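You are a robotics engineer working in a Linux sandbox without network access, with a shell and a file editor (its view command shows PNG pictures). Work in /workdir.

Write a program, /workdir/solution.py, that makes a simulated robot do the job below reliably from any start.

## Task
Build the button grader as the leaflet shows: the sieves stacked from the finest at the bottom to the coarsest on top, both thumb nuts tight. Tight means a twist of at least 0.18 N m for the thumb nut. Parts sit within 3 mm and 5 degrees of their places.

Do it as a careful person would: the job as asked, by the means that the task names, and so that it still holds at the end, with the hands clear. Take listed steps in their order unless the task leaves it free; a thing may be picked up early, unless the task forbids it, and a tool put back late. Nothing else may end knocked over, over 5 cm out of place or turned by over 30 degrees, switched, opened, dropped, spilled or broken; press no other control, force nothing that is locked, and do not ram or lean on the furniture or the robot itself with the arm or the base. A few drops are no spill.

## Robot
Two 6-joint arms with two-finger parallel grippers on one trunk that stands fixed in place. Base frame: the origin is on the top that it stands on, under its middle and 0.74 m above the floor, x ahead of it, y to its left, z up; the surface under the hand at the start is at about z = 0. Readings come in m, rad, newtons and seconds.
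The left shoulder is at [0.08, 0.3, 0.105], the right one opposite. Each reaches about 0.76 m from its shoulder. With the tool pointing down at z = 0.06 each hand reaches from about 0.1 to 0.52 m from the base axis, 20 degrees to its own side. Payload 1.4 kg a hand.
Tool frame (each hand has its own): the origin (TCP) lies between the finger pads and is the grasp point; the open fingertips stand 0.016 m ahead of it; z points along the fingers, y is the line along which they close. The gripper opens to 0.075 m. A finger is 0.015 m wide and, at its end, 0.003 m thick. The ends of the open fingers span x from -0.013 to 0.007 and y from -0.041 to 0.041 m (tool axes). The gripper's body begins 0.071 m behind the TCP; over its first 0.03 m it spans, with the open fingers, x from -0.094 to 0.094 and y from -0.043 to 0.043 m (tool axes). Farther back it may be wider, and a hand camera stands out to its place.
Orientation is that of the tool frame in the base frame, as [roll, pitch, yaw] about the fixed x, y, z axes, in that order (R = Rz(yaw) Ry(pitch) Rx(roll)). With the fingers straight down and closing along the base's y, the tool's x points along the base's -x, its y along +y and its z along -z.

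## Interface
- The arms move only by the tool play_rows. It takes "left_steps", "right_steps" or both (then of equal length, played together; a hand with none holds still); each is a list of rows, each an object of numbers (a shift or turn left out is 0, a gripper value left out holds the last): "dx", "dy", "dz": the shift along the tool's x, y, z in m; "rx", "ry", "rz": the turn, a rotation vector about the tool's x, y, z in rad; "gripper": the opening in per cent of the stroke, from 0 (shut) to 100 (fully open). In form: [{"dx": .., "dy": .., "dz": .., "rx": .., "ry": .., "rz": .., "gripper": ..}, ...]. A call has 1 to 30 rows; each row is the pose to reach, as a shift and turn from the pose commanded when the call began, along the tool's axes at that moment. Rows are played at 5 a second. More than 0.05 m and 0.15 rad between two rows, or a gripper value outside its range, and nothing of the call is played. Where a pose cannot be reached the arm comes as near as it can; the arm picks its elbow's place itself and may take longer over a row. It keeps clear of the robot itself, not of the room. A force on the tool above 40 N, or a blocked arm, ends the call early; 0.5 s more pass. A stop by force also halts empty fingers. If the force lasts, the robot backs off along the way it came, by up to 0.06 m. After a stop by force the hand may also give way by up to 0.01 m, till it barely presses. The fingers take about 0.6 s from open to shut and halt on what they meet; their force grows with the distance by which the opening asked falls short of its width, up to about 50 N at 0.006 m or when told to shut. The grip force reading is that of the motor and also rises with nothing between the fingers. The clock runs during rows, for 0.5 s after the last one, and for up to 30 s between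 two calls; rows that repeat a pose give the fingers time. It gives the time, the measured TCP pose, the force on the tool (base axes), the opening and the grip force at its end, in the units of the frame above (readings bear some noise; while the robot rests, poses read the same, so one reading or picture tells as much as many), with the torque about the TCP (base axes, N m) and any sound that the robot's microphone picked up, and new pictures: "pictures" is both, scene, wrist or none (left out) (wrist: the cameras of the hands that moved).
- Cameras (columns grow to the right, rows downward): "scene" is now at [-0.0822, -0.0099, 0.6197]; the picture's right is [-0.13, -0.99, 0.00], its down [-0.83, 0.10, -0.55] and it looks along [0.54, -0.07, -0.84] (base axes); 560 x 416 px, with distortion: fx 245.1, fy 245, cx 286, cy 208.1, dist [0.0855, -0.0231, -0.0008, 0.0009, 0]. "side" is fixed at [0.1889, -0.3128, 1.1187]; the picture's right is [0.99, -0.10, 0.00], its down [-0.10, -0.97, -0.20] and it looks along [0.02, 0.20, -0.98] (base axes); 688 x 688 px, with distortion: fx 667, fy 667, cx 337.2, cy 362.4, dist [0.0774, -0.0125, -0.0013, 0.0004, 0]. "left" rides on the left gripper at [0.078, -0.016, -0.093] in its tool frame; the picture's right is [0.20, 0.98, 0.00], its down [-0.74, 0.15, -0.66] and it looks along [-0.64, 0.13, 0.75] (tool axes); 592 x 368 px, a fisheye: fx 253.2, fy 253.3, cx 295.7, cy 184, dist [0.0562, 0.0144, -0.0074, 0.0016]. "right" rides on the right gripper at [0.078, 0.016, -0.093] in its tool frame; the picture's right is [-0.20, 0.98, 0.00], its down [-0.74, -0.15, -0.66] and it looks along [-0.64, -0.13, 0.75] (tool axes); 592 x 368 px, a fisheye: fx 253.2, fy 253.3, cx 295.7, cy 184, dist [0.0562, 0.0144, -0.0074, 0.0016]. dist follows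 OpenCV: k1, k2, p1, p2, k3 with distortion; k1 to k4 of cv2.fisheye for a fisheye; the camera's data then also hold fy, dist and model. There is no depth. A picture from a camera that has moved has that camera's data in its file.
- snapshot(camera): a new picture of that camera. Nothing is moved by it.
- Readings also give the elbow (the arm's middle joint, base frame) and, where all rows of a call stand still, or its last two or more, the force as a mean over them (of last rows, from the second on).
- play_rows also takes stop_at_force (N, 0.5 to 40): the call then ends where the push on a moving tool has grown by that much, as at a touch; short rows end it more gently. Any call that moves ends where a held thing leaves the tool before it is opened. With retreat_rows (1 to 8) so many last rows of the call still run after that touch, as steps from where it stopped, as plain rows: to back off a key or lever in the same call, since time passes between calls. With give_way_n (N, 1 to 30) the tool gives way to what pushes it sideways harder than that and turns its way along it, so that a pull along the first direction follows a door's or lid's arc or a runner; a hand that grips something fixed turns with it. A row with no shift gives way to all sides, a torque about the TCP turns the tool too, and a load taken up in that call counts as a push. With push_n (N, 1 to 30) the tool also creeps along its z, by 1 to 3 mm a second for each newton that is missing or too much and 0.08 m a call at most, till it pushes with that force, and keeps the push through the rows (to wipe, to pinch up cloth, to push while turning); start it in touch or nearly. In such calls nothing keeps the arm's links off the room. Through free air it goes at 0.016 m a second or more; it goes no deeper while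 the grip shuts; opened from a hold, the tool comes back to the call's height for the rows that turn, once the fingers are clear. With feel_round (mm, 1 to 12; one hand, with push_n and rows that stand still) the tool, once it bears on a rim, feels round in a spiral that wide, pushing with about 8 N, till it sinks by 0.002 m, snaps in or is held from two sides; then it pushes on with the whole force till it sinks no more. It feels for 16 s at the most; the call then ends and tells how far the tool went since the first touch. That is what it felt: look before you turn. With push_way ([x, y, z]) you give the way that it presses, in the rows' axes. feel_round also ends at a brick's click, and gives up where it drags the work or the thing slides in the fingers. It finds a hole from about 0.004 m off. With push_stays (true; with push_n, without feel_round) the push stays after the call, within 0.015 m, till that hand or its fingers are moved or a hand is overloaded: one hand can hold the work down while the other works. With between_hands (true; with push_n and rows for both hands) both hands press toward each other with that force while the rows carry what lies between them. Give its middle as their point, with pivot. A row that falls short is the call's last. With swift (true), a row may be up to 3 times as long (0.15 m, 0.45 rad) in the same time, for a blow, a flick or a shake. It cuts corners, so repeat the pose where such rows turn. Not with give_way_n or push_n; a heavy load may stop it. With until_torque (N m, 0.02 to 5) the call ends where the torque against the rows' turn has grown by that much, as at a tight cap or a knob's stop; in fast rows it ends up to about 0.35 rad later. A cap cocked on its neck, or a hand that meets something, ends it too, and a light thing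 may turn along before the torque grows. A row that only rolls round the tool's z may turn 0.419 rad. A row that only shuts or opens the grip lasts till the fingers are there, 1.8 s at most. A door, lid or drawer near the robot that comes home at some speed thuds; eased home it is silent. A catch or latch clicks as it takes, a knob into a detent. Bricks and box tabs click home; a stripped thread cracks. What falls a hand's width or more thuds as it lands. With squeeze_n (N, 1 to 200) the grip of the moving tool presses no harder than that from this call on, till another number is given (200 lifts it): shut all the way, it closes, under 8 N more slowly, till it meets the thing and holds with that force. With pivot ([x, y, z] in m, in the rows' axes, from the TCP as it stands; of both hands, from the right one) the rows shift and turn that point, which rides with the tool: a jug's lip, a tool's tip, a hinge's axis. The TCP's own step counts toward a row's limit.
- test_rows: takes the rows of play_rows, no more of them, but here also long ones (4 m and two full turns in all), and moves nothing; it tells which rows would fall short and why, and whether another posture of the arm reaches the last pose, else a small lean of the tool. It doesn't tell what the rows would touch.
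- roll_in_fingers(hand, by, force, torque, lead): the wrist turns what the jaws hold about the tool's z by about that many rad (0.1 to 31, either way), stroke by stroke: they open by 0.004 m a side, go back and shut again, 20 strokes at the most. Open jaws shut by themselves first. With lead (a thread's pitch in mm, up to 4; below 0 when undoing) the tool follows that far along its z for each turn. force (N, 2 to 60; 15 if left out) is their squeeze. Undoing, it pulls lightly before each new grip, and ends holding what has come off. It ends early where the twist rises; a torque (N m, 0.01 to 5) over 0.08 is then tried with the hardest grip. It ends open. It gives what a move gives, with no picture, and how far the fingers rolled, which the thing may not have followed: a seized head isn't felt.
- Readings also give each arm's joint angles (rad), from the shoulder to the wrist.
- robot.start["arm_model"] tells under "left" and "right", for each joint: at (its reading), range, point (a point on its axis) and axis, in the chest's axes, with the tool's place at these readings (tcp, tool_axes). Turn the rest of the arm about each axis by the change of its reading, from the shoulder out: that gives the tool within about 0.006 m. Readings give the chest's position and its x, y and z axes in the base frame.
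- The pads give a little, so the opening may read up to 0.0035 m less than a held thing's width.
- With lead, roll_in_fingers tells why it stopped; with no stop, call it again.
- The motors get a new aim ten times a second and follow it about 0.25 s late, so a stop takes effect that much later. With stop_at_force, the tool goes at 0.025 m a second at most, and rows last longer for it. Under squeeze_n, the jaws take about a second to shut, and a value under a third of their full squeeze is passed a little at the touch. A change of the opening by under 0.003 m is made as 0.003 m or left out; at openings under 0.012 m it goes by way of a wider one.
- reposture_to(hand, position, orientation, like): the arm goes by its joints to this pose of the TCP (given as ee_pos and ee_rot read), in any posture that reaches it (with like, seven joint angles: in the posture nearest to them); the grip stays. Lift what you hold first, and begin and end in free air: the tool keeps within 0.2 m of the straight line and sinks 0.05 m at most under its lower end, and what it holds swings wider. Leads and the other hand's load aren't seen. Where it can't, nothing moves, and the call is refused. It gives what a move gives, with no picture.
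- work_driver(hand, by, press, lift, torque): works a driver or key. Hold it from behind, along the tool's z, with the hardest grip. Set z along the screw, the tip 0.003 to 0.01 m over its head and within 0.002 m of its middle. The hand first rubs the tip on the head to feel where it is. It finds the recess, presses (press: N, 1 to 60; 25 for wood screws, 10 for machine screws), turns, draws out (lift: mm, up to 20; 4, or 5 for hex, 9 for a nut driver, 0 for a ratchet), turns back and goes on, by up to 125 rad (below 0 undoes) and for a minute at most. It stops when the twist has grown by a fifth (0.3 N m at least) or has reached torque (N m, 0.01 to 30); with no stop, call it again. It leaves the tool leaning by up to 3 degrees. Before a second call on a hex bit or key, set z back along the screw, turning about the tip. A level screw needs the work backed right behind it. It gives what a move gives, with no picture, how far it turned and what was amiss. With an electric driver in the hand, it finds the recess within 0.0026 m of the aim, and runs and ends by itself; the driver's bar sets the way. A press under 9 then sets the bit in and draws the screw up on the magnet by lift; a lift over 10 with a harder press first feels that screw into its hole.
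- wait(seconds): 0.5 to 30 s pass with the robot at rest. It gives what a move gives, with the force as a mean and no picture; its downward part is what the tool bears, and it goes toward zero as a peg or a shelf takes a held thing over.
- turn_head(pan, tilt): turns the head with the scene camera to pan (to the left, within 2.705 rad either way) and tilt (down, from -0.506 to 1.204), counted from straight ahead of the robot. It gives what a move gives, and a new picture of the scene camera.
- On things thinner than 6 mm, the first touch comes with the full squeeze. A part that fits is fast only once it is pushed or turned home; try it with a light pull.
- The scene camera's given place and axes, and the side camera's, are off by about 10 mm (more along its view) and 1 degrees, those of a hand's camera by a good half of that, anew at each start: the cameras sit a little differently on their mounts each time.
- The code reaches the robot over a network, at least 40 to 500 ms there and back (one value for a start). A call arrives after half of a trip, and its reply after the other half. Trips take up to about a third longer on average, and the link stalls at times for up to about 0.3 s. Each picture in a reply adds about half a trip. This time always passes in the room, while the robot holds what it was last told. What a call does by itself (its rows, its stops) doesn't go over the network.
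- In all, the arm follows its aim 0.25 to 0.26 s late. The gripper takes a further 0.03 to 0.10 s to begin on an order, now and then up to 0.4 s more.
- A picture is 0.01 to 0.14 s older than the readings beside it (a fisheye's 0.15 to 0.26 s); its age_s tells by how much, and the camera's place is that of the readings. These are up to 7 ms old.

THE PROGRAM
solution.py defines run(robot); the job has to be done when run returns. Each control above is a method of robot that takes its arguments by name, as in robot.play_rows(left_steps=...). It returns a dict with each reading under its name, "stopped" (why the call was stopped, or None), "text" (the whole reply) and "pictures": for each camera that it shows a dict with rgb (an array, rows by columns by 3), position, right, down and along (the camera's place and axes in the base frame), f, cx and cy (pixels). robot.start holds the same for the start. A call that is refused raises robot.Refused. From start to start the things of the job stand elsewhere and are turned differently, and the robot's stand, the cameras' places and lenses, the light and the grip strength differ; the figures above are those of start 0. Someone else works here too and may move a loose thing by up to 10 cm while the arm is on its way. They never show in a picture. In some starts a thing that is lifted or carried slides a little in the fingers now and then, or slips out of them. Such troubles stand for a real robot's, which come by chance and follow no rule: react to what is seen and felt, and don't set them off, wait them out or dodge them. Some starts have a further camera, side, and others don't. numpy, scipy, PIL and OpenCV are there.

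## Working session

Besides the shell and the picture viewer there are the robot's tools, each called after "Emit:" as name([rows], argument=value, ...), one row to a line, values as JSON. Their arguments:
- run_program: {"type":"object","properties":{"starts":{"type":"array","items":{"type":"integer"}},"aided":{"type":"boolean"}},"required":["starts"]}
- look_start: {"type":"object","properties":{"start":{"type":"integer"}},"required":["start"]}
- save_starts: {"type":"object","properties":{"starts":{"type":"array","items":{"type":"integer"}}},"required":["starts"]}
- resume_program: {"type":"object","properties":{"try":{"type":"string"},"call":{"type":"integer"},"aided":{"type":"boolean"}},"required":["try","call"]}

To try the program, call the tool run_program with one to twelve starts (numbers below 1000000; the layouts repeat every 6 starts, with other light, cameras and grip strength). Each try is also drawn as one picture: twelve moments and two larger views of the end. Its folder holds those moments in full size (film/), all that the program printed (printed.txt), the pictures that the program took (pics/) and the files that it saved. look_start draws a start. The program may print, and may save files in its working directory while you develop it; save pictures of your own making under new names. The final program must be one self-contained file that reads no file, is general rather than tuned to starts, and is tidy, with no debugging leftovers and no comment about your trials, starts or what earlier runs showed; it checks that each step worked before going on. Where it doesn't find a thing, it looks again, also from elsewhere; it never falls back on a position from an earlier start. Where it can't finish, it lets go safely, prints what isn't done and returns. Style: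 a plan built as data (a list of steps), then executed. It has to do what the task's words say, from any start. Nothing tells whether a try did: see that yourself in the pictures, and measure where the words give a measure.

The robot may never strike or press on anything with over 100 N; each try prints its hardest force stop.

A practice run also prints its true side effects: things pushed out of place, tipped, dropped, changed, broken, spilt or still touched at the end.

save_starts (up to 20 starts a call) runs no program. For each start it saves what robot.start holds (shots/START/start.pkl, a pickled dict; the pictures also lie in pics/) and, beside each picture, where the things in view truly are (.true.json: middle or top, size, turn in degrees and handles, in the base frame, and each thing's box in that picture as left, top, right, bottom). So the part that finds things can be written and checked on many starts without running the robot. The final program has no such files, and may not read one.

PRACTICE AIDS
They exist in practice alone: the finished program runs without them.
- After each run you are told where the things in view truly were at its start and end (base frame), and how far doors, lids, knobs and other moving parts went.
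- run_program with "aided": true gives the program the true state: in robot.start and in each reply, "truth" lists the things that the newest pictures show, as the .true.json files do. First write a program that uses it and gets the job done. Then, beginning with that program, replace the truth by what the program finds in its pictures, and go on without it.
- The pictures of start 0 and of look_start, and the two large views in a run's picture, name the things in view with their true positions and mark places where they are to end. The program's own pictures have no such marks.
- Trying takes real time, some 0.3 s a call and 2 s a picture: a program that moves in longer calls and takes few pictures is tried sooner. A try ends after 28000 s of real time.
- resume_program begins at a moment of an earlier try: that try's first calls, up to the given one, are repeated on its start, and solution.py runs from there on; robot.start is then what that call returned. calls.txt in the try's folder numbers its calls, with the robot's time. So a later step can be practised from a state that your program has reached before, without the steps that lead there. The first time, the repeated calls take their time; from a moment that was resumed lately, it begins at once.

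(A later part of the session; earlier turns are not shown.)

```bash
cd /workdir && cat src/c_shapes.py src/d_view.py
```

```text
# ---------------------------------------------------------------- the parts

# Hue at a blurred border, full hue, spread of the hue, least and greatest brightness relative to the picture's.
COLOURS = {name: np.array(values, np.float32) for name, values in {
    "yellow": (0.025, -0.12, 0.09, -0.32, 0.04, 0.2, 3.0),
    "green": (-0.13, -0.055, -0.30, -0.22, 0.04, 0.1, 2.0),
    "white": (-0.02, 0.022, 0.0, 0.0, 0.018, 0.65, 5.0),
    "blue": (-0.08, 0.16, -0.12, 0.40, 0.035, 0.1, 2.0),
    "orange": (0.11, -0.04, 0.30, -0.17, 0.04, 0.2, 3.0),
    "red": (0.13, 0.03, 0.50, 0.02, 0.04, 0.1, 2.0),
    "grey": (-0.035, 0.038, -0.015, 0.015, 0.013, 0.35, 2.0),
    "steel": (-0.03, 0.035, 0.0, 0.0, 0.022, 0.4, 5.0),
    "black": (-0.04, 0.05, 0.0, 0.0, 0.035, 0.01, 0.35),
    "glossy": (-0.04, 0.05, 0.0, 0.0, 0.035, 0.01, 0.65),
    "finger": (-0.02, 0.02, 0.0, 0.0, 0.06, 0.01, 0.6),
    "moss": (-0.08, 0.01, -0.11, -0.04, 0.022, 0.2, 0.8),
    "table": (-0.045, 0.055, -0.065, 0.08, 0.02, 0.35, 1.8),
    "wood": (0.04, -0.06, 0.12, -0.14, 0.028, 0.3, 2.0),
    "brass": (0.025, -0.11, 0.10, -0.30, 0.04, 0.15, 3.0)}.items()}
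HAIR = 0.2 * MM
# Kinds of edge: where a colour ends, where a top face meets a darker wall, and the outline of a finger.
BORDER, CREASE, FINGER = range(3)


class Tube:
    """An upright cylinder, hollow if it has an inner radius; sizes in mm."""

    def __init__(self, tint, radius, bottom, top, inner=0.0, x=0.0, crisp=False):
        self.tint, self.crisp = COLOURS[tint], crisp
        self.radius, self.inner, self.bottom, self.top = radius * MM, inner * MM, bottom * MM, top * MM
        self.centre = np.array([x * MM, 0, 0])
        rows = []
        for r, way in ((self.radius, 1), (self.inner, -1))[:2 if inner else 1]:
            out = circle(1.0, 0.0, int(np.clip(r / MM * 2, 16, 80)))
            for z, up in ((self.bottom, -1), (self.top, 1)):
                rows.append(np.stack([self.centre + r * out + z * UP, way * out, 0 * out + up * UP,
                                      np.cross(UP, out) * 2 * np.pi * r / len(out)], 1))
        self.creases = np.vstack(rows)
        rings = [(radius + inner) / 2] if inner else [0.3 * radius, 0.7 * radius]
        self.face = self.centre + np.vstack([circle(r * MM, self.top, 16) for r in rings])

    def flanks(self, eye):
        away = eye - self.centre
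        count = int(2 + (self.top - self.bottom) / (4 * MM))
        step = (self.top - self.bottom) / count
        angles = np.arctan2(away[1], away[0]) + np.array([-1, 1]) * np.arccos(min(1.0, self.radius / norm(away[:2])))
        out = np.repeat(np.stack([np.cos(angles), np.sin(angles), np.zeros(2)], 1), count, 0)
        heights = np.tile(self.bottom + step * (np.arange(count) + 0.5), 2)
        return np.stack([self.centre + self.radius * out + np.outer(heights, UP), out, out, 0 * out + step * UP], 1)

    def blocks(self, eye, points):
        ray = points - eye + 1e-9
        a, b = (self.bottom + HAIR - eye[2]) / ray[:, 2], (self.top - HAIR - eye[2]) / ray[:, 2]
        enter, leave = np.maximum(np.minimum(a, b), 0), np.minimum(np.maximum(a, b), 1)
        start, ray = (eye - self.centre)[:2], ray[:, :2]
        nearest = np.clip(-(ray @ start) / (ray * ray).sum(1), enter, np.maximum(enter, leave))
        least, first, last = (norm(start + t[:, None] * ray) for t in (nearest, enter, leave))
        return (enter < leave) & (least < self.radius - HAIR) & (np.maximum(first, last) > self.inner + HAIR * bool(self.inner))

    def distance(self, points):
        r = norm((points - self.centre)[..., :2])
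        side = np.maximum(r - self.radius, self.inner - r if self.inner else -1.0)
        up = np.maximum(points[..., 2] - self.top, self.bottom - points[..., 2])
        return np.hypot(np.maximum(side, 0), np.maximum(up, 0)) + np.minimum(np.maximum(side, up), 0)


class Slab:
    """A level box about the part's axis; sizes in mm."""

    def __init__(self, tint, length, width, bottom, top):
        self.tint, self.crisp = COLOURS[tint], True
        self.top = top * MM
        self.centre = np.array([0, 0, (bottom + top) / 2]) * MM
        self.half = np.array([length, width, top - bottom]) * MM / 2
        rows = []
        for along, a, b in (np.roll(np.eye(3), k, 0) for k in range(3)):
            count = int(2 + self.half @ along / (2.5 * MM))
            spots = np.outer((2 * np.arange(count) + 1) / count - 1, along)
            for i, j in itertools.product((-1, 1), repeat=2):
                rows.append(np.stack([self.centre + (spots + i * a + j * b) * self.half, 0 * spots + i * a, 0 * spots + j * b,
                                      0 * spots + along * self.half * 2 / count], 1))
        self.creases = np.vstack(rows)
        self.face = self.centre + self.half * np.array(list(itertools.product(np.linspace(-0.9, 0.9, 12), (-0.6, 0, 0.6), (1,))))

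    def flanks(self, eye):
        return np.zeros((0, 4, 3))

    def blocks(self, eye, points):
        ray = points - eye + 1e-9
        a, b = (self.centre - self.half + HAIR - eye) / ray, (self.centre + self.half - HAIR - eye) / ray
        return np.maximum(np.minimum(a, b).max(1), 0) < np.minimum(np.maximum(a, b).min(1), 1)

    def distance(self, points):
        beyond = np.abs(points - self.centre) - self.half
        return norm(np.maximum(beyond, 0)) + np.minimum(beyond.max(-1), 0)


class Shape:
    """A part as solids above its underside; the first solid is the one that it is sought by."""

    def __init__(self, *solids, period=0.0):
        self.solids = solids
        self.period = period
        self.corners = np.vstack([s.creases[::3, 0] for s in solids])
        self.height = self.corners[:, 2].max()
        self.radius = norm(self.corners[:, :2]).max()

    def blocks(self, eye, points):
        return np.any([s.blocks(eye, points) for s in self.solids], axis=0)

    def distance(self, points):
        return np.min([s.distance(points) for s in self.solids], axis=0)

    def outline(self, eye):
        """The edges that an eye sees: points, steps along, ways out of the lit side, colours, and kinds."""
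        found = []
        for solid in self.solids:
            rows = np.vstack([solid.creases, solid.flanks(eye)])
            facing = np.einsum("nkj,nj->nk", rows[:, 1:3], unit(eye - rows[:, 0]))
            border = (facing.prod(1) < 0) | (np.arange(len(rows)) >= len(solid.creases))
            lit = (rows[:, 1:3, 2] * facing > 0.1).any(1) & (rows[:, 1:3, 2].max(1) > 0)
            chosen = border | lit & (facing.min(1) > 0.1)
            rows, border, lit = rows[chosen], border[chosen], lit[chosen]
            points, steps, normals = rows[:, 0], rows[:, 3], rows[:, 1] + rows[:, 2]
            out = unit(np.cross(steps, points - eye))
            out *= np.sign((out * (normals - np.outer(2.0 * ~border, UP))).sum(1, keepdims=True))
            past = eye + 4 * (points - eye + 0.005 * out * norm(points - eye)[:, None])
            alike = np.any([other.blocks(eye, past) for other in self.solids if other.tint is solid.tint], axis=0)
            kinds = np.where(border & ~alike, BORDER, CREASE)
            keep = ~self.blocks(eye, points) & ((kinds == BORDER) | lit & solid.crisp)
            found.append(np.c_[points, steps, out, np.tile(solid.tint, (len(points), 1)), kinds][keep])
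        return np.split(np.vstack(found), [3, 6, 9], axis=1)


POST_X, PLATE_TOP, SHOULDER, STUD_TOP, SPIGOT = 86.0, 8.0, 202.0, 237.0, 6.0
SIEVE_COLOURS = ("yellow", "green", "white", "blue", "orange", "red")

BASE = Shape(Slab("moss", 214.2, 127.6, 0, 8.3), Tube("moss", 54.6, 4, 13.5, inner=52.1, crisp=True),
             *(Tube("steel", 7.0, 0, SHOULDER, x=x) for x in (-POST_X, POST_X)),
             *(Tube("steel", 3.8, SHOULDER, STUD_TOP - 0.5, x=x) for x in (-POST_X, POST_X)), period=np.pi)
PAN = Shape(Tube("grey", 49.8, 0.5, 25.2, inner=47.1, crisp=True), Tube("grey", 47.1, 0.5, 3), Tube("grey", 10, 0.5, 3))
LID = Shape(Tube("grey", 49.8, 7, 9, crisp=True), Tube("grey", 45.7, 0, 7), Tube("glossy", 11.9, 9, 27.2))
BAR = Shape(Slab("wood", 207.6, 27.3, 0, 13.9), period=np.pi)
WASHER = Shape(Tube("black", 11.35, 0.2, 9.2, crisp=True))
NUT = Shape(Tube("brass", 15.75, 0.6, 16.9))
SIEVES = {tint: Shape(Tube(tint, 49.8, 5.9, 29.5, inner=46.8, crisp=True), Tube(tint, 45.8, 0, 6, inner=42.9)) for tint in SIEVE_COLOURS}


# ---------------------------------------------------------------- pictures

TABLE_HUE = np.array([-0.056, 0.068])
EDGE_BIAS = np.array([0.1, -0.35, 0.0])


class Lens:
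    def __init__(self, picture):
        self.focal = np.array([picture["f"], picture.get("fy", picture["f"])])
        self.centre = np.array([picture["cx"], picture["cy"]])
        self.k = np.array(picture.get("dist", np.zeros(5)), float)
        self.fisheye = picture.get("model") == "fisheye"

    def project(self, points):
        x, y, z, k = points[..., 0], points[..., 1], points[..., 2], self.k
        if self.fisheye:
            r = np.hypot(x, y) + 1e-12
            angle = np.minimum(np.arctan2(r, z), 1.7)
            s = angle * angle
            scale = angle * (1 + s * (k[0] + s * (k[1] + s * (k[2] + s * k[3])))) / r
            return np.stack([x * scale, y * scale], -1) * self.focal + self.centre
        x, y = x / np.maximum(z, MM), y / np.maximum(z, MM)
        s = np.minimum(x * x + y * y, 3.0)
        scale = 1 + s * (k[0] + s * (k[1] + s * k[4]))
        return np.stack([x * scale + 2 * k[2] * x * y + k[3] * (s + 2 * x * x),
                         y * scale + 2 * k[3] * x * y + k[2] * (s + 2 * y * y)], -1) * self.focal + self.centre

    def slopes(self, points):
        """Pixels, and their change with the points."""
        pixels = self.project(points)
        return pixels, np.stack([(self.project(points + 1e-6 * e) - pixels) / 1e-6 for e in np.eye(3)], -1)


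def sample(image, pixels):
    grid = pixels.reshape(len(pixels), -1, 2).astype(np.float32)
    found = cv2.remap(image, grid[..., 0], grid[..., 1], cv2.INTER_LINEAR, borderMode=cv2.BORDER_REPLICATE)
    return found.reshape(pixels.shape[:-1] + image.shape[2:])


def hue_of(rgb):
    return (rgb[..., ::2] - rgb[..., 1:2]) / (rgb.sum(-1, keepdims=True) + 30)


class View:
    """One picture, with the pixels marked that the robot itself does not cover."""

    def __init__(self, picture, camera):
        self.camera = camera
        self.lens = Lens(picture)
        self.rgb = cv2.GaussianBlur(picture["rgb"].astype(np.float32), (0, 0), 0.7)
        self.clear = np.zeros(self.rgb.shape[:2], np.uint8)
        self.clear[3:-3, 3:-3] = 1
        if self.lens.fisheye:
            self.clear &= cv2.circle(0 * self.clear, tuple(map(int, self.lens.centre)), int(1.14 * self.lens.focal[0]), 1, -1)
        self.level = 1.0

    def expose(self):
        self.level = float(np.median(self.rgb.sum(-1)[self.clear > 0])) if self.clear.any() else 1.0

    def pixels(self, points):
        return self.lens.project(apply(inverse(self.camera.pose), points))

    def shows(self, pixels):
        return sample(self.clear, np.round(pixels)) > 0

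    def cover_hull(self, points, margin):
        """Strike out the outline of points given in the camera's own frame."""
        blend = np.linspace(0, 1, 5)[:, None, None, None]
        pixels = self.lens.project((points[:, None] * blend + points[None] * (1 - blend)).reshape(-1, 3))
        hull = cv2.convexHull(np.round(pixels).astype(np.int32))
        cv2.fillConvexPoly(self.clear, hull, 0)
        cv2.polylines(self.clear, [hull], True, 0, 2 * margin)

    def cover_balls(self, centres, radii):
        local = apply(inverse(self.camera.pose), centres)
        for point, radius in zip(local, radii):
            if point[2] > 0.3 * norm(point):
                across = unit(np.cross(point, [0.1, 1.0, 0.0]))
                rim = circle(1.1 * radius, 0.0, 8)[:, :2] @ np.array([across, np.cross(unit(point), across)])
                hull = cv2.convexHull(np.clip(np.round(self.lens.project(point + rim)), -4000, 4000).astype(np.int32))
                cv2.fillConvexPoly(self.clear, hull, 0)

    def likeness(self, rgb, tint):
        """From 0 to 1: how much pixels look like a colour."""
        off, span = hue_of(rgb) - self.camera.cast - tint[..., :2], tint[..., 2:4] - tint[..., :2]
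        off = off - span * np.clip((off * span).sum(-1) / (span * span).sum(-1), 0, 1)[..., None]
        level = (rgb.sum(-1) + 1) / self.level
        beyond = np.log(level / np.clip(level, tint[..., 5], tint[..., 6]))
        return np.exp(-0.5 * ((off * off).sum(-1) / tint[..., 4] ** 2 + (beyond / 0.2) ** 2))

    def strength(self, inside, outside, marks):
        """The step from pixels inside an edge to those outside it, and from 0 to 1 how well their colours suit the edge."""
        crease = marks[..., 7] == CREASE
        step = np.where(crease, np.maximum((inside - outside).sum(-1), 0) / np.sqrt(3), norm(inside - outside))
        return step, self.likeness(inside, marks) * (1 - 0.5 * ~crease * self.likeness(outside, marks))

    def contrast(self, pixels, normals, marks, gap):
        """From 0 to 1: how much pixels look like an edge."""
        inside, outside = sample(self.rgb, pixels - gap * normals), sample(self.rgb, pixels + gap * normals)
        step, suit = self.strength(inside, outside, marks)
        return suit * step / (step + 0.015 * (inside.sum(-1) + outside.sum(-1) + 60))

    def edges(self, pixels, normals, marks, reach):
        """The four likeliest edges on each normal: how far out they lie, and their worth from 0 to 1."""
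        offsets = np.arange(-reach - 2.0, reach + 2.1, 0.5)
        line = pixels[:, None] + offsets[:, None] * normals[:, None]
        sideways = normals[:, None, ::-1] * (1, -1)
        rgb = sum(sample(self.rgb, line + k * sideways) for k in (-1, 0, 1)) / 3
        slope = self.strength(rgb[:, :-4], rgb[:, 4:], marks[:, None])[0] / self.level
        suit = self.strength(rgb[:, :-6], rgb[:, 6:], marks[:, None])[1]
        before, here, after = slope[:, :-2], slope[:, 1:-1], slope[:, 2:]
        worth = (here >= np.maximum(before, after)) * (here > 0.014) * np.sqrt(suit) * here / (here + 0.03)
        finer = np.clip(0.25 * (before - after) / np.minimum(before - 2 * here + after, -1e-6), -0.5, 0.5)
        spots = offsets[3:-3] + finer + EDGE_BIAS[marks[:, 7:].astype(int)]
        best = np.argsort(-worth, axis=1)[:, :4]
        return np.take_along_axis(spots, best, 1), np.take_along_axis(worth * (worth > 0.1), best, 1)
```

```bash
cd /workdir && cat src/e_scene.py
```

```text
# ---------------------------------------------------------------- where everything is

STATES = 6 * 21
FOUND = 0.45
STARTS = np.random.default_rng(0).normal(size=(100, 8))
OFFSET_SPREAD = np.array([1.0, 2.0, 3.0, 3.0, 2.5, 2.5]) * DEG
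PLAY_SPREAD = np.array([0.22, 0.25, 0.35, 0.4, 0.35, 0.4]) * DEG
LOOSENESS = np.array([0.11, 0.03, 0.03, 0.09, 0.16, 0.12]) * DEG
TABLE_FROM, TABLE_TO, CELL = np.array([0.0, -0.72]), np.array([0.7, 0.72]), 2 * MM


class Filter:
    """A Kalman filter whose state is handed out in blocks of six."""

    def __init__(self):
        self.x, self.P, self.used = np.zeros(STATES), np.zeros((STATES, STATES)), 0

    def allot(self, deviations):
        at = slice(self.used, self.used + 6)
        self.used += 6
        self.loosen(at, deviations)
        return at

    def loosen(self, at, deviations):
        self.P[at, at] += np.diag(np.square(deviations))

    def fade(self, at, kept, deviations):
        self.x[at] *= kept
        self.P[at] *= np.reshape(kept, (-1, 1))
        self.P[:, at] *= kept
        self.loosen(at, deviations * np.sqrt(1 - np.square(kept)))

    def whiten(self, slopes):
        """How slopes @ state, and the whole state, follow from six independent unknowns of deviation 1."""
        shared = self.P @ slopes.T
        variances, axes = np.linalg.eigh(slopes @ shared)
        deviations = np.sqrt(np.maximum(variances, 1e-12))
        return axes * deviations, shared @ axes / deviations


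class Ground:
    pose = np.eye(4)
    slopes = np.zeros((6, STATES))


class Hand:
    """The true place of an arm's tool: its readings, a constant offset of each joint, and a play that comes and goes."""

    def __init__(self, estimate, arm):
        self.arm = arm
        self.offset, self.play = estimate.allot(OFFSET_SPREAD), estimate.allot(PLAY_SPREAD)
        arm.offset, arm.play = estimate.x[self.offset], estimate.x[self.play]

    @property
    def pose(self):
        return self.arm.tool

    @property
    def slopes(self):
        T, J = (a[0] for a in self.arm.chain.jacobian(self.arm.joints))
        slopes = np.zeros((6, STATES))
        slopes[:, self.offset] = slopes[:, self.play] = adjoint(pose(T[:3, 3])) @ J
        return slopes


class Frame:
    """A pose that is estimated relative to a parent."""

    def __init__(self, estimate):
        self.estimate, self.at = estimate, estimate.allot(np.zeros(6))
        self.parent, self.nominal = None, np.eye(4)

    @property
    def local(self):
        return self.nominal @ twist(self.estimate.x[self.at])

    @property
    def pose(self):
        return self.parent.pose @ self.local

    @property
    def slopes(self):
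        slopes = self.parent.slopes.copy()
        slopes[:, self.at] += adjoint(self.pose)
        return slopes

    def put(self, parent, local, deviations):
        self.parent, self.nominal = parent, local
        self.estimate.fade(self.at, np.zeros(6), deviations)

    def loosen(self, deviations):
        self.estimate.loosen(self.at, deviations)

    def hang_on(self, parent, yaw=0.0):
        """Stay in place, with axes turned by yaw, but ride with another parent from now on."""
        T, change = self.pose @ flat(0, 0, 0, yaw), np.eye(STATES)
        change[self.at] = adjoint(inverse(T)) @ (self.slopes - parent.slopes)
        self.estimate.P = change @ self.estimate.P @ change.T
        self.estimate.x[self.at] = 0
        self.parent, self.nominal = parent, inverse(parent.pose) @ T

    def expect(self, local, deviations):
        """Take it as known that the pose is near this one."""
        shared = self.estimate.P[:, self.at]
        gain = shared @ np.linalg.inv(shared[self.at] + np.diag(np.square(deviations)))
        self.estimate.x += gain @ twist_of(inverse(self.local) @ local)
        self.estimate.P -= gain @ shared.T


class Camera(Frame):
    def __init__(self, estimate):
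        super().__init__(estimate)
        self.cast = np.zeros(2, np.float32)


class Thing(Frame):
    def __init__(self, estimate, name, shape):
        super().__init__(estimate)
        self.name, self.shape, self.known = name, shape, False


class Fingers:
    """The edges of a hand's own fingers, by which its camera is calibrated."""

    EDGES = np.array([[[[6.6, -2.8, 15.3], [7.0, -7.5, -11.6]], [[7.0, -7.5, -11.6], [7.1, -25.5, -54.0]],
                       [[7.1, -25.5, -54.0], [6.1, -25.8, -61.1]], [[-4.2, 0.7, 16.1], [-52.8, -2.5, -38.4]]],
                      [[[7.0, 3.5, 12.3], [7.4, 7.4, -11.9]], [[7.4, 7.4, -11.9], [7.0, 23.3, -49.1]],
                       [[7.0, 23.3, -49.1], [5.8, 24.2, -68.5]], [[-4.1, -0.5, 15.2], [-52.5, 2.4, -38.6]]]]) * MM
    HULLS = [np.array([[7, 0, 16], [7, 3, 16], [-4, 0, 16], [-4, 3, 16], [7, 7.5, -12], [7, 0, -12], [-30, 0, -12], [-30, 7.5, -12]]) * MM,
             np.array([[7, 7.5, -12], [7, 0, -12], [-30, 0, -12], [7, 26, -54], [7, 26, -71], [7, 0, -71], [-53, 0, -38],
                       [-95, 0, -56], [-60, 0, -71], [-50, 26, -60]]) * MM]
    PLATE = np.array([[7, -62, -65], [7, 62, -65], [7, -62, -95], [7, 62, -95], [-60, -62, -65], [-60, 62, -65]]) * MM
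    ORIGIN = np.array([-1.4, 0, 0]) * MM

    def __init__(self, hand):
        self.hand, self.shape = hand, self

    @property
    def pose(self):
        return self.hand.pose

    @property
    def slopes(self):
        return self.hand.slopes

    def outline(self, eye):
        arm, rows = self.hand.arm, []
        for way, edges in zip((-1, 1), self.EDGES):
            for (a, b), count, out in zip(edges, (8, 14, 4, 14), (way, way, way, -way)):
                rows += [[p + (0, way * arm.opening / 2, 0), (b - a) / count, (0, out, 0)] for p in between(0.85 * a + 0.15 * b, 0.15 * a + 0.85 * b, count)]
        rows = np.array(rows) * (1, arm.side, 1)
        return rows[:, 0] + self.ORIGIN, rows[:, 1], rows[:, 2], np.tile(np.r_[COLOURS["finger"], FINGER], (len(rows), 1))

    def hulls(self):
        return [self.PLATE] + [(hull + self.ORIGIN + (0, self.hand.arm.opening / 2, 0)) * (1, way, 1) for hull in self.HULLS for way in (-1, 1)]


class Trace:
    """The part of a thing's outline that a view should show."""

    def __init__(self, view, thing, others):
        T, C = thing.pose, view.camera.pose
        points, steps, outs, marks = thing.shape.outline(apply(inverse(T), C[:3, 3]))
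        points = apply(T, points)
        pixels, slopes = view.lens.slopes(apply(inverse(C), points))
        slopes = slopes @ C[:3, :3].T
        along, out = (np.einsum("nkj,nj->nk", slopes, v @ T[:3, :3].T) for v in (steps, outs))
        normals = unit(along[:, ::-1] * (1, -1))
        normals *= np.sign((normals * out).sum(1, keepdims=True))
        push = np.einsum("nk,nkj->nj", normals, slopes)
        sharp = (marks[:, 7] != CREASE) | (norm(push) * MM > 0.8)
        keep = sharp & view.shows(pixels) & ~hidden(C[:3, 3], points, others)
        self.pixels, self.normals, self.marks = pixels[keep], normals[keep], marks[keep]
        self.rows = np.hstack([push, np.cross(points, push)])[keep]
        self.weights = (np.minimum(1.0, norm(along) / 4) * np.where(points[:, 2] < 1.5 * MM, 0.15, 1.0))[keep]
        self.share = keep.sum() / sharp.sum()
        self.slopes = thing.slopes - view.camera.slopes


def consensus(rows, guess, spots, worth, weights, reach):
    """From several starts, the unknowns that put rows @ unknowns on the best of the spots round a guess.

    Gives them, their covariance, and the share of the rows that have found an edge."""
    share, spots, eye = weights / weights.sum(), spots + guess[:, None], np.eye(rows.shape[1])
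    weights = share * min(weights.sum(), 16.0) / 0.35 ** 2
    scatter = np.linalg.cholesky(np.linalg.inv(eye + rows.T @ (share[:, None] * rows) * (4.0 / reach) ** 2))
    unknowns = np.linalg.solve(eye + rows.T @ (weights[:, None] * rows), rows.T @ (weights * guess))
    unknowns = unknowns + np.vstack([0 * eye[0], STARTS[:int(8 * max(0, reach - 3))] @ scatter.T])
    for width in np.geomspace(max(0.8, reach / 4), 0.8, 6):
        misses = spots - (unknowns @ rows.T)[..., None]
        fits = worth / (1 + (misses / width) ** 2)
        nearest = fits.argmax(2)[..., None]
        fit, miss = (np.take_along_axis(a, nearest, 2)[..., 0] for a in (fits, misses))
        pulls = weights * np.sqrt(fit) / (1 + (miss / width) ** 2) * (0.8 / width) ** 2
        certainty = eye + np.einsum("kn,ni->kin", pulls, rows) @ rows
        step = np.linalg.solve(certainty, ((pulls * miss) @ rows - unknowns)[..., None])[..., 0]
        unknowns = unknowns + step
    best = np.argmax(60 * fit @ share - 0.5 * (unknowns ** 2).sum(1))
    return unknowns[best], np.linalg.inv(certainty[best]), ((fit[best] > 0) & (np.abs(miss[best]) < 1.2)) @ share


def hidden(eye, points, things):
    blocked = np.zeros(len(points), bool)
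    for thing in things:
        T = inverse(thing.pose)
        blocked |= thing.shape.blocks(apply(T, eye), apply(T, points))
    return blocked


class Scene:
    """Keeps the cameras' calibration and the parts' poses, and fits them to the outlines in pictures."""

    def __init__(self, arms):
        self.estimate = Filter()
        self.hands = {name: Hand(self.estimate, arm) for name, arm in arms.items()}
        self.cameras = {name: Camera(self.estimate) for name in HANDS + ("scene",)}
        for name, hand in self.hands.items():
            self.cameras[name].put(hand, hand.arm.mount, spread(6, 10, 0.7, 0.7))
        shapes = {"base": BASE, **SIEVES, "bar": BAR, "lid": LID, "pan": PAN,
                  "left nut": NUT, "right nut": NUT, "left washer": WASHER, "right washer": WASHER}
        self.things = {name: Thing(self.estimate, name, shape) for name, shape in shapes.items()}
        self.base = self.things["base"]

    def moved(self, arm, travel):
        play = self.hands[arm.name].play
        self.estimate.fade(play, np.exp(-travel / (20 * DEG)), PLAY_SPREAD)
        self.estimate.loosen(play, np.minimum(0.5 * travel, LOOSENESS))

    def sort_pairs(self):
        """Name the two washers and the two nuts by the sides on which they lie."""
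        for kind in ("washer", "nut"):
            names = [f"{side} {kind}" for side in HANDS]
            pair = sorted((self.things[name] for name in names), key=lambda t: (self.base.pose - t.pose)[1, 3] if t.known else 0.0)
            for name, thing in zip(names, pair):
                self.things[name], thing.name = thing, name

    def known(self):
        return [thing for thing in self.things.values() if thing.known]

    def placed(self):
        return [thing for thing in self.things.values() if thing.parent is not None]

    def view(self, name, picture):
        camera = self.cameras[name]
        if name == "scene":
            given = pose(picture["position"], nearest_rotation(np.column_stack([picture[k] for k in ("right", "down", "along")])))
            if camera.parent is None or not np.allclose(given, camera.nominal, atol=MM):
                camera.put(Ground, given, spread(8, 14, 0.9, 0.9))
        view = View(picture, camera)
        for other, hand in self.hands.items():
            centres, radii = balls(hand.arm, hand.arm.joints, hand.arm.opening)
            if other == name:
                for hull in Fingers(hand).hulls():
                    view.cover_hull(apply(inverse(camera.local), hull), 3)
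            own = ARM_BALLS if other == name else slice(None)
            view.cover_balls(centres[0, own], radii[own] + 4 * MM)
        view.expose()
        return view

    def in_front(self, view, thing):
        """The other things that may hide some of this one."""
        eye = view.camera.pose[:3, 3]

        def cone(t):
            middle = apply(t.pose, UP * t.shape.height / 2) - eye
            size = np.hypot(t.shape.radius, t.shape.height / 2)
            return unit(middle), np.arcsin(size / norm(middle)) if size < norm(middle) else np.pi

        way, width = cone(thing)
        return [t for t in self.known() if t is not thing and np.arccos(np.clip(cone(t)[0] @ way, -1, 1)) < width + cone(t)[1]]

    def best_shift(self, view, trace, radius):
        step = max(1.5, radius / 9)
        shifts = step * np.mgrid[-9:10, -9:10].reshape(2, -1).T
        shifts = shifts[norm(shifts) <= radius]
        some = slice(None, None, 1 + len(trace.pixels) // 70)
        pixels = trace.pixels[some] + shifts[:, None]
        score = (view.contrast(pixels, trace.normals[some], trace.marks[some], max(1.5, 0.7 * step)) * view.shows(pixels)) @ trace.weights[some]
        return shifts[np.argmax(score * (1 - 0.2 * (norm(shifts) / radius) ** 2))], step

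    def align(self, view, thing, others, reaches, shift=np.zeros(2)):
        """Fit the state to a thing's edges; gives the share of them that is there, and the change of the covariance."""
        x = self.estimate.x
        prior = x.copy()
        for reach in reaches:
            trace = Trace(view, thing, others)
            if len(trace.pixels) < 8:
                return 0.0, 0.0
            root, effect = self.estimate.whiten(trace.slopes)
            spots, worth = view.edges(trace.pixels + shift, trace.normals, trace.marks, reach)
            guess, shift = trace.rows @ trace.slopes @ (x - prior) + trace.normals @ shift, np.zeros(2)
            blurs = 0.3 * np.stack([trace.marks[:, 7] != CREASE, trace.marks[:, 7] == CREASE], 1)
            unknowns, doubt, support = consensus(np.c_[trace.rows @ root, blurs], guess, spots, worth, trace.weights, reach)
            x[:] = prior + effect @ unknowns[:6]
        return support, effect @ (np.eye(6) - doubt[:6, :6]) @ effect.T

    def resemblance(self, view, thing, others):
        """How well the faces of a thing have their colours, at the worst."""
        T, eye, worst = thing.pose, view.camera.pose[:3, 3], 1.0
        for solid in thing.shape.solids:
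            points = apply(T, solid.face)
            pixels = view.pixels(points)
            seen = view.shows(pixels) & ~hidden(eye, points, others + [thing])
            if seen.mean() > 0.4 and solid.top < 0.1:
                worst = min(worst, view.likeness(sample(view.rgb, pixels[seen]), solid.tint).mean())
        return worst

    def has_its_floor(self, view, thing):
        """The pan and the white sieve differ in little but the mesh."""
        if thing.shape not in (PAN, SIEVES["white"]):
            return True
        points = apply(thing.pose, np.vstack([circle(r * MM, 6 * MM, r) for r in (15, 25, 35)]))
        pixels = view.pixels(points)
        seen = view.shows(pixels) & ~hidden(view.camera.pose[:3, 3], points, self.in_front(view, thing) + [thing])
        steps = np.diff(np.log(sample(view.rgb, pixels).sum(-1) + 10))[seen[1:] & seen[:-1]]
        return len(steps) > 15 and (steps.std() < 0.09) == (thing.shape is PAN)

    def match(self, view, thing, widest=60.0, keep=True):
        """Look for a thing where it should be; gives a score from 0 to 1, or None if the view cannot show it."""
        others = self.in_front(view, thing)
        trace = Trace(view, thing, others)
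        if trace.weights.sum() < 3.5 or len(trace.pixels) < 10:
            return None
        scatter = trace.rows @ trace.slopes
        radius = min(widest, 2 + 3.5 * np.sqrt(((scatter @ self.estimate.P) * scatter).sum(1).mean()))
        shift, step = self.best_shift(view, trace, radius)
        prior = self.estimate.x.copy()
        support, change = self.align(view, thing, others, [min(radius, 4 + np.ptp(trace.pixels, axis=0).max() / 16, 16.0), 3.0, 2.0], shift)
        score = support * min(1.0, 2.5 * self.resemblance(view, thing, others))
        if keep and score > FOUND:
            self.estimate.P -= change
        else:
            self.estimate.x[:] = prior
        return score if score > FOUND or trace.share > 0.5 else None

    def built(self):
        """The base, what is on it, and what the hands hold."""
        return [thing for thing in self.known() if thing is self.base or thing.parent is not Ground]

    def observe(self, view, things):
        """Fit those of the things that a view shows; gives their scores."""
        scores = {thing: self.match(view, thing) for thing in things}
        return {thing: score for thing, score in scores.items() if score is not None}

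    def inspect(self, view, search):
        """Fit all that a view shows, and seek the loose things that are gone from their places, or all that are lost."""
        scores, eye = self.observe(view, self.known()), view.camera.pose[:3, 3]
        gone = [thing for thing, score in scores.items()
                if score < 0.25 and thing not in self.built() and unit(eye - thing.pose[:3, 3])[2] > 0.5]
        for thing in gone:
            self.lose(thing)
        for thing in self.things.values():
            if not thing.known and (search or thing in gone):
                scores[thing] = self.search(view, thing)
        return scores

    def drift(self):
        """Allow for what may have shifted since the last look."""
        for thing in self.known():
            if thing is self.base:
                thing.loosen(spread(0.15, 0.0, 0.0, 0.05))
            elif thing.parent is Ground:
                thing.loosen(spread(0.3, 0.0, 0.0, 0.2 * bool(thing.shape.period)))

    def lose(self, thing):
        """Mark a thing as to be sought; till it is found, its last place counts as taken."""
        thing.put(Ground, flat(*thing.pose[:2, 3], 0.0, yaw_of(thing.pose)), np.zeros(6))
        thing.known = False

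    def calibrate(self, name, picture):
        """Fit a hand camera's mount to the fingers, seen against a plain background."""
        view, prior = View(picture, self.cameras[name]), self.estimate.x.copy()
        view.expose()
        support, change = self.align(view, Fingers(self.hands[name]), [], [36.0, 28.0, 20.0, 12.0, 8.0, 5.0, 3.0, 2.0])
        if support > 0.7:
            self.estimate.P -= change
        else:
            self.estimate.x[:] = prior
        return support

    def plan_view(self, view, height):
        """The picture as seen from above at a height, and the cells of it that nothing known takes up."""
        grid = np.stack(np.meshgrid(*(np.arange(a, b, CELL) for a, b in zip(TABLE_FROM, TABLE_TO)), [height], indexing="ij"), -1)[:, :, 0]
        pixels, eye = view.pixels(grid), view.camera.pose[:3, 3]
        free = view.clear.copy()
        for thing in self.known():
            for solid in thing.shape.solids:
                hull = np.clip(view.pixels(apply(thing.pose, solid.creases[::3, 0])), -4000, 4000)
                cv2.fillConvexPoly(free, cv2.convexHull(np.round(hull).astype(np.int32)), 0)
        usable = (norm(grid[..., :2] - eye[:2]) < 2.5 * (eye[2] - height)) & (norm(grid[..., :2]) > 0.08)
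        for hand in self.hands.values():
            usable &= (np.abs(grid[..., :2] - hand.arm.chain.foot) > (0.05, 0.115)).any(-1)
        return grid, sample(view.rgb, pixels), (sample(free, np.round(pixels)) > 0) & usable

    def balance(self, view):
        """Take a camera's colour cast from the table top."""
        _, rgb, free = self.plan_view(view, 0.0)
        off = hue_of(rgb[free]) - TABLE_HUE
        off = off[norm(off) < 0.045]
        if len(off) > 2000:
            view.camera.cast = np.median(off, axis=0).astype(np.float32)

    def candidates(self, view, shape, count=3):
        solid = shape.solids[0]
        grid, rgb, free = self.plan_view(view, solid.top)
        likeness = (view.likeness(rgb, solid.tint) * free).astype(np.float32)
        reach = int(shape.radius / CELL) + 10
        around = np.stack(np.meshgrid(*[np.arange(-reach, reach + 1) * CELL] * 2, [solid.top - HAIR], indexing="ij"), -1)[:, :, 0]
        yaws, scores = np.arange(0, shape.period + 1e-3, 7.5 * DEG), []
        for yaw in yaws:
            distance = solid.distance(apply(flat(0, 0, 0, -yaw), around))
            face, halo = distance < 0.5 * MM, (distance > 6 * MM) & (distance < 16 * MM)
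            scores.append(cv2.filter2D(likeness, -1, face / face.sum() - 0.8 * halo / halo.sum(), borderType=cv2.BORDER_CONSTANT))
        border = (distance > 4 * MM) & (norm(around[..., :2]) > shape.solids[0].face[:, 0].max() * (not shape.period))
        table, seen = (cv2.filter2D(layer.astype(np.float32), -1, border / border.sum(), borderType=cv2.BORDER_CONSTANT)
                       for layer in (view.likeness(rgb, COLOURS["table"]) * free, free))
        score, found = np.max(scores, axis=0) * (table > 0.35 * seen + 0.08), []
        while len(found) < count and score.max() > 0.12:
            at = np.unravel_index(score.argmax(), score.shape)
            found.append(flat(*grid[at][:2], 0.0, yaws[np.argmax([s[at] for s in scores])]))
            score[norm(grid - grid[at]) < 0.02] = 0
        return found

    def search(self, view, thing):
        """Look for a lost thing all over the table; gives the score with which it was found, or 0."""
        best, vague = (0.6, None), spread(25, 0.1, 0.1, 6 if thing.shape.period else 0)
        parent, local = thing.parent, thing.local
        for guess in self.candidates(view, thing.shape):
            thing.put(Ground, guess, vague)
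            if self.has_its_floor(view, thing):
                chance = 1.4 / max(4.0, Trace(view, thing, self.in_front(view, thing)).weights.sum())
                best = max(best, ((self.match(view, thing, 8.0, keep=False) or 0.0) - chance, guess), key=lambda b: b[0])
        if best[1] is None:
            thing.put(parent, local, np.zeros(6))
            return 0.0
        thing.put(Ground, best[1], vague)
        thing.known = True
        return self.match(view, thing, 8.0) or 0.0
```

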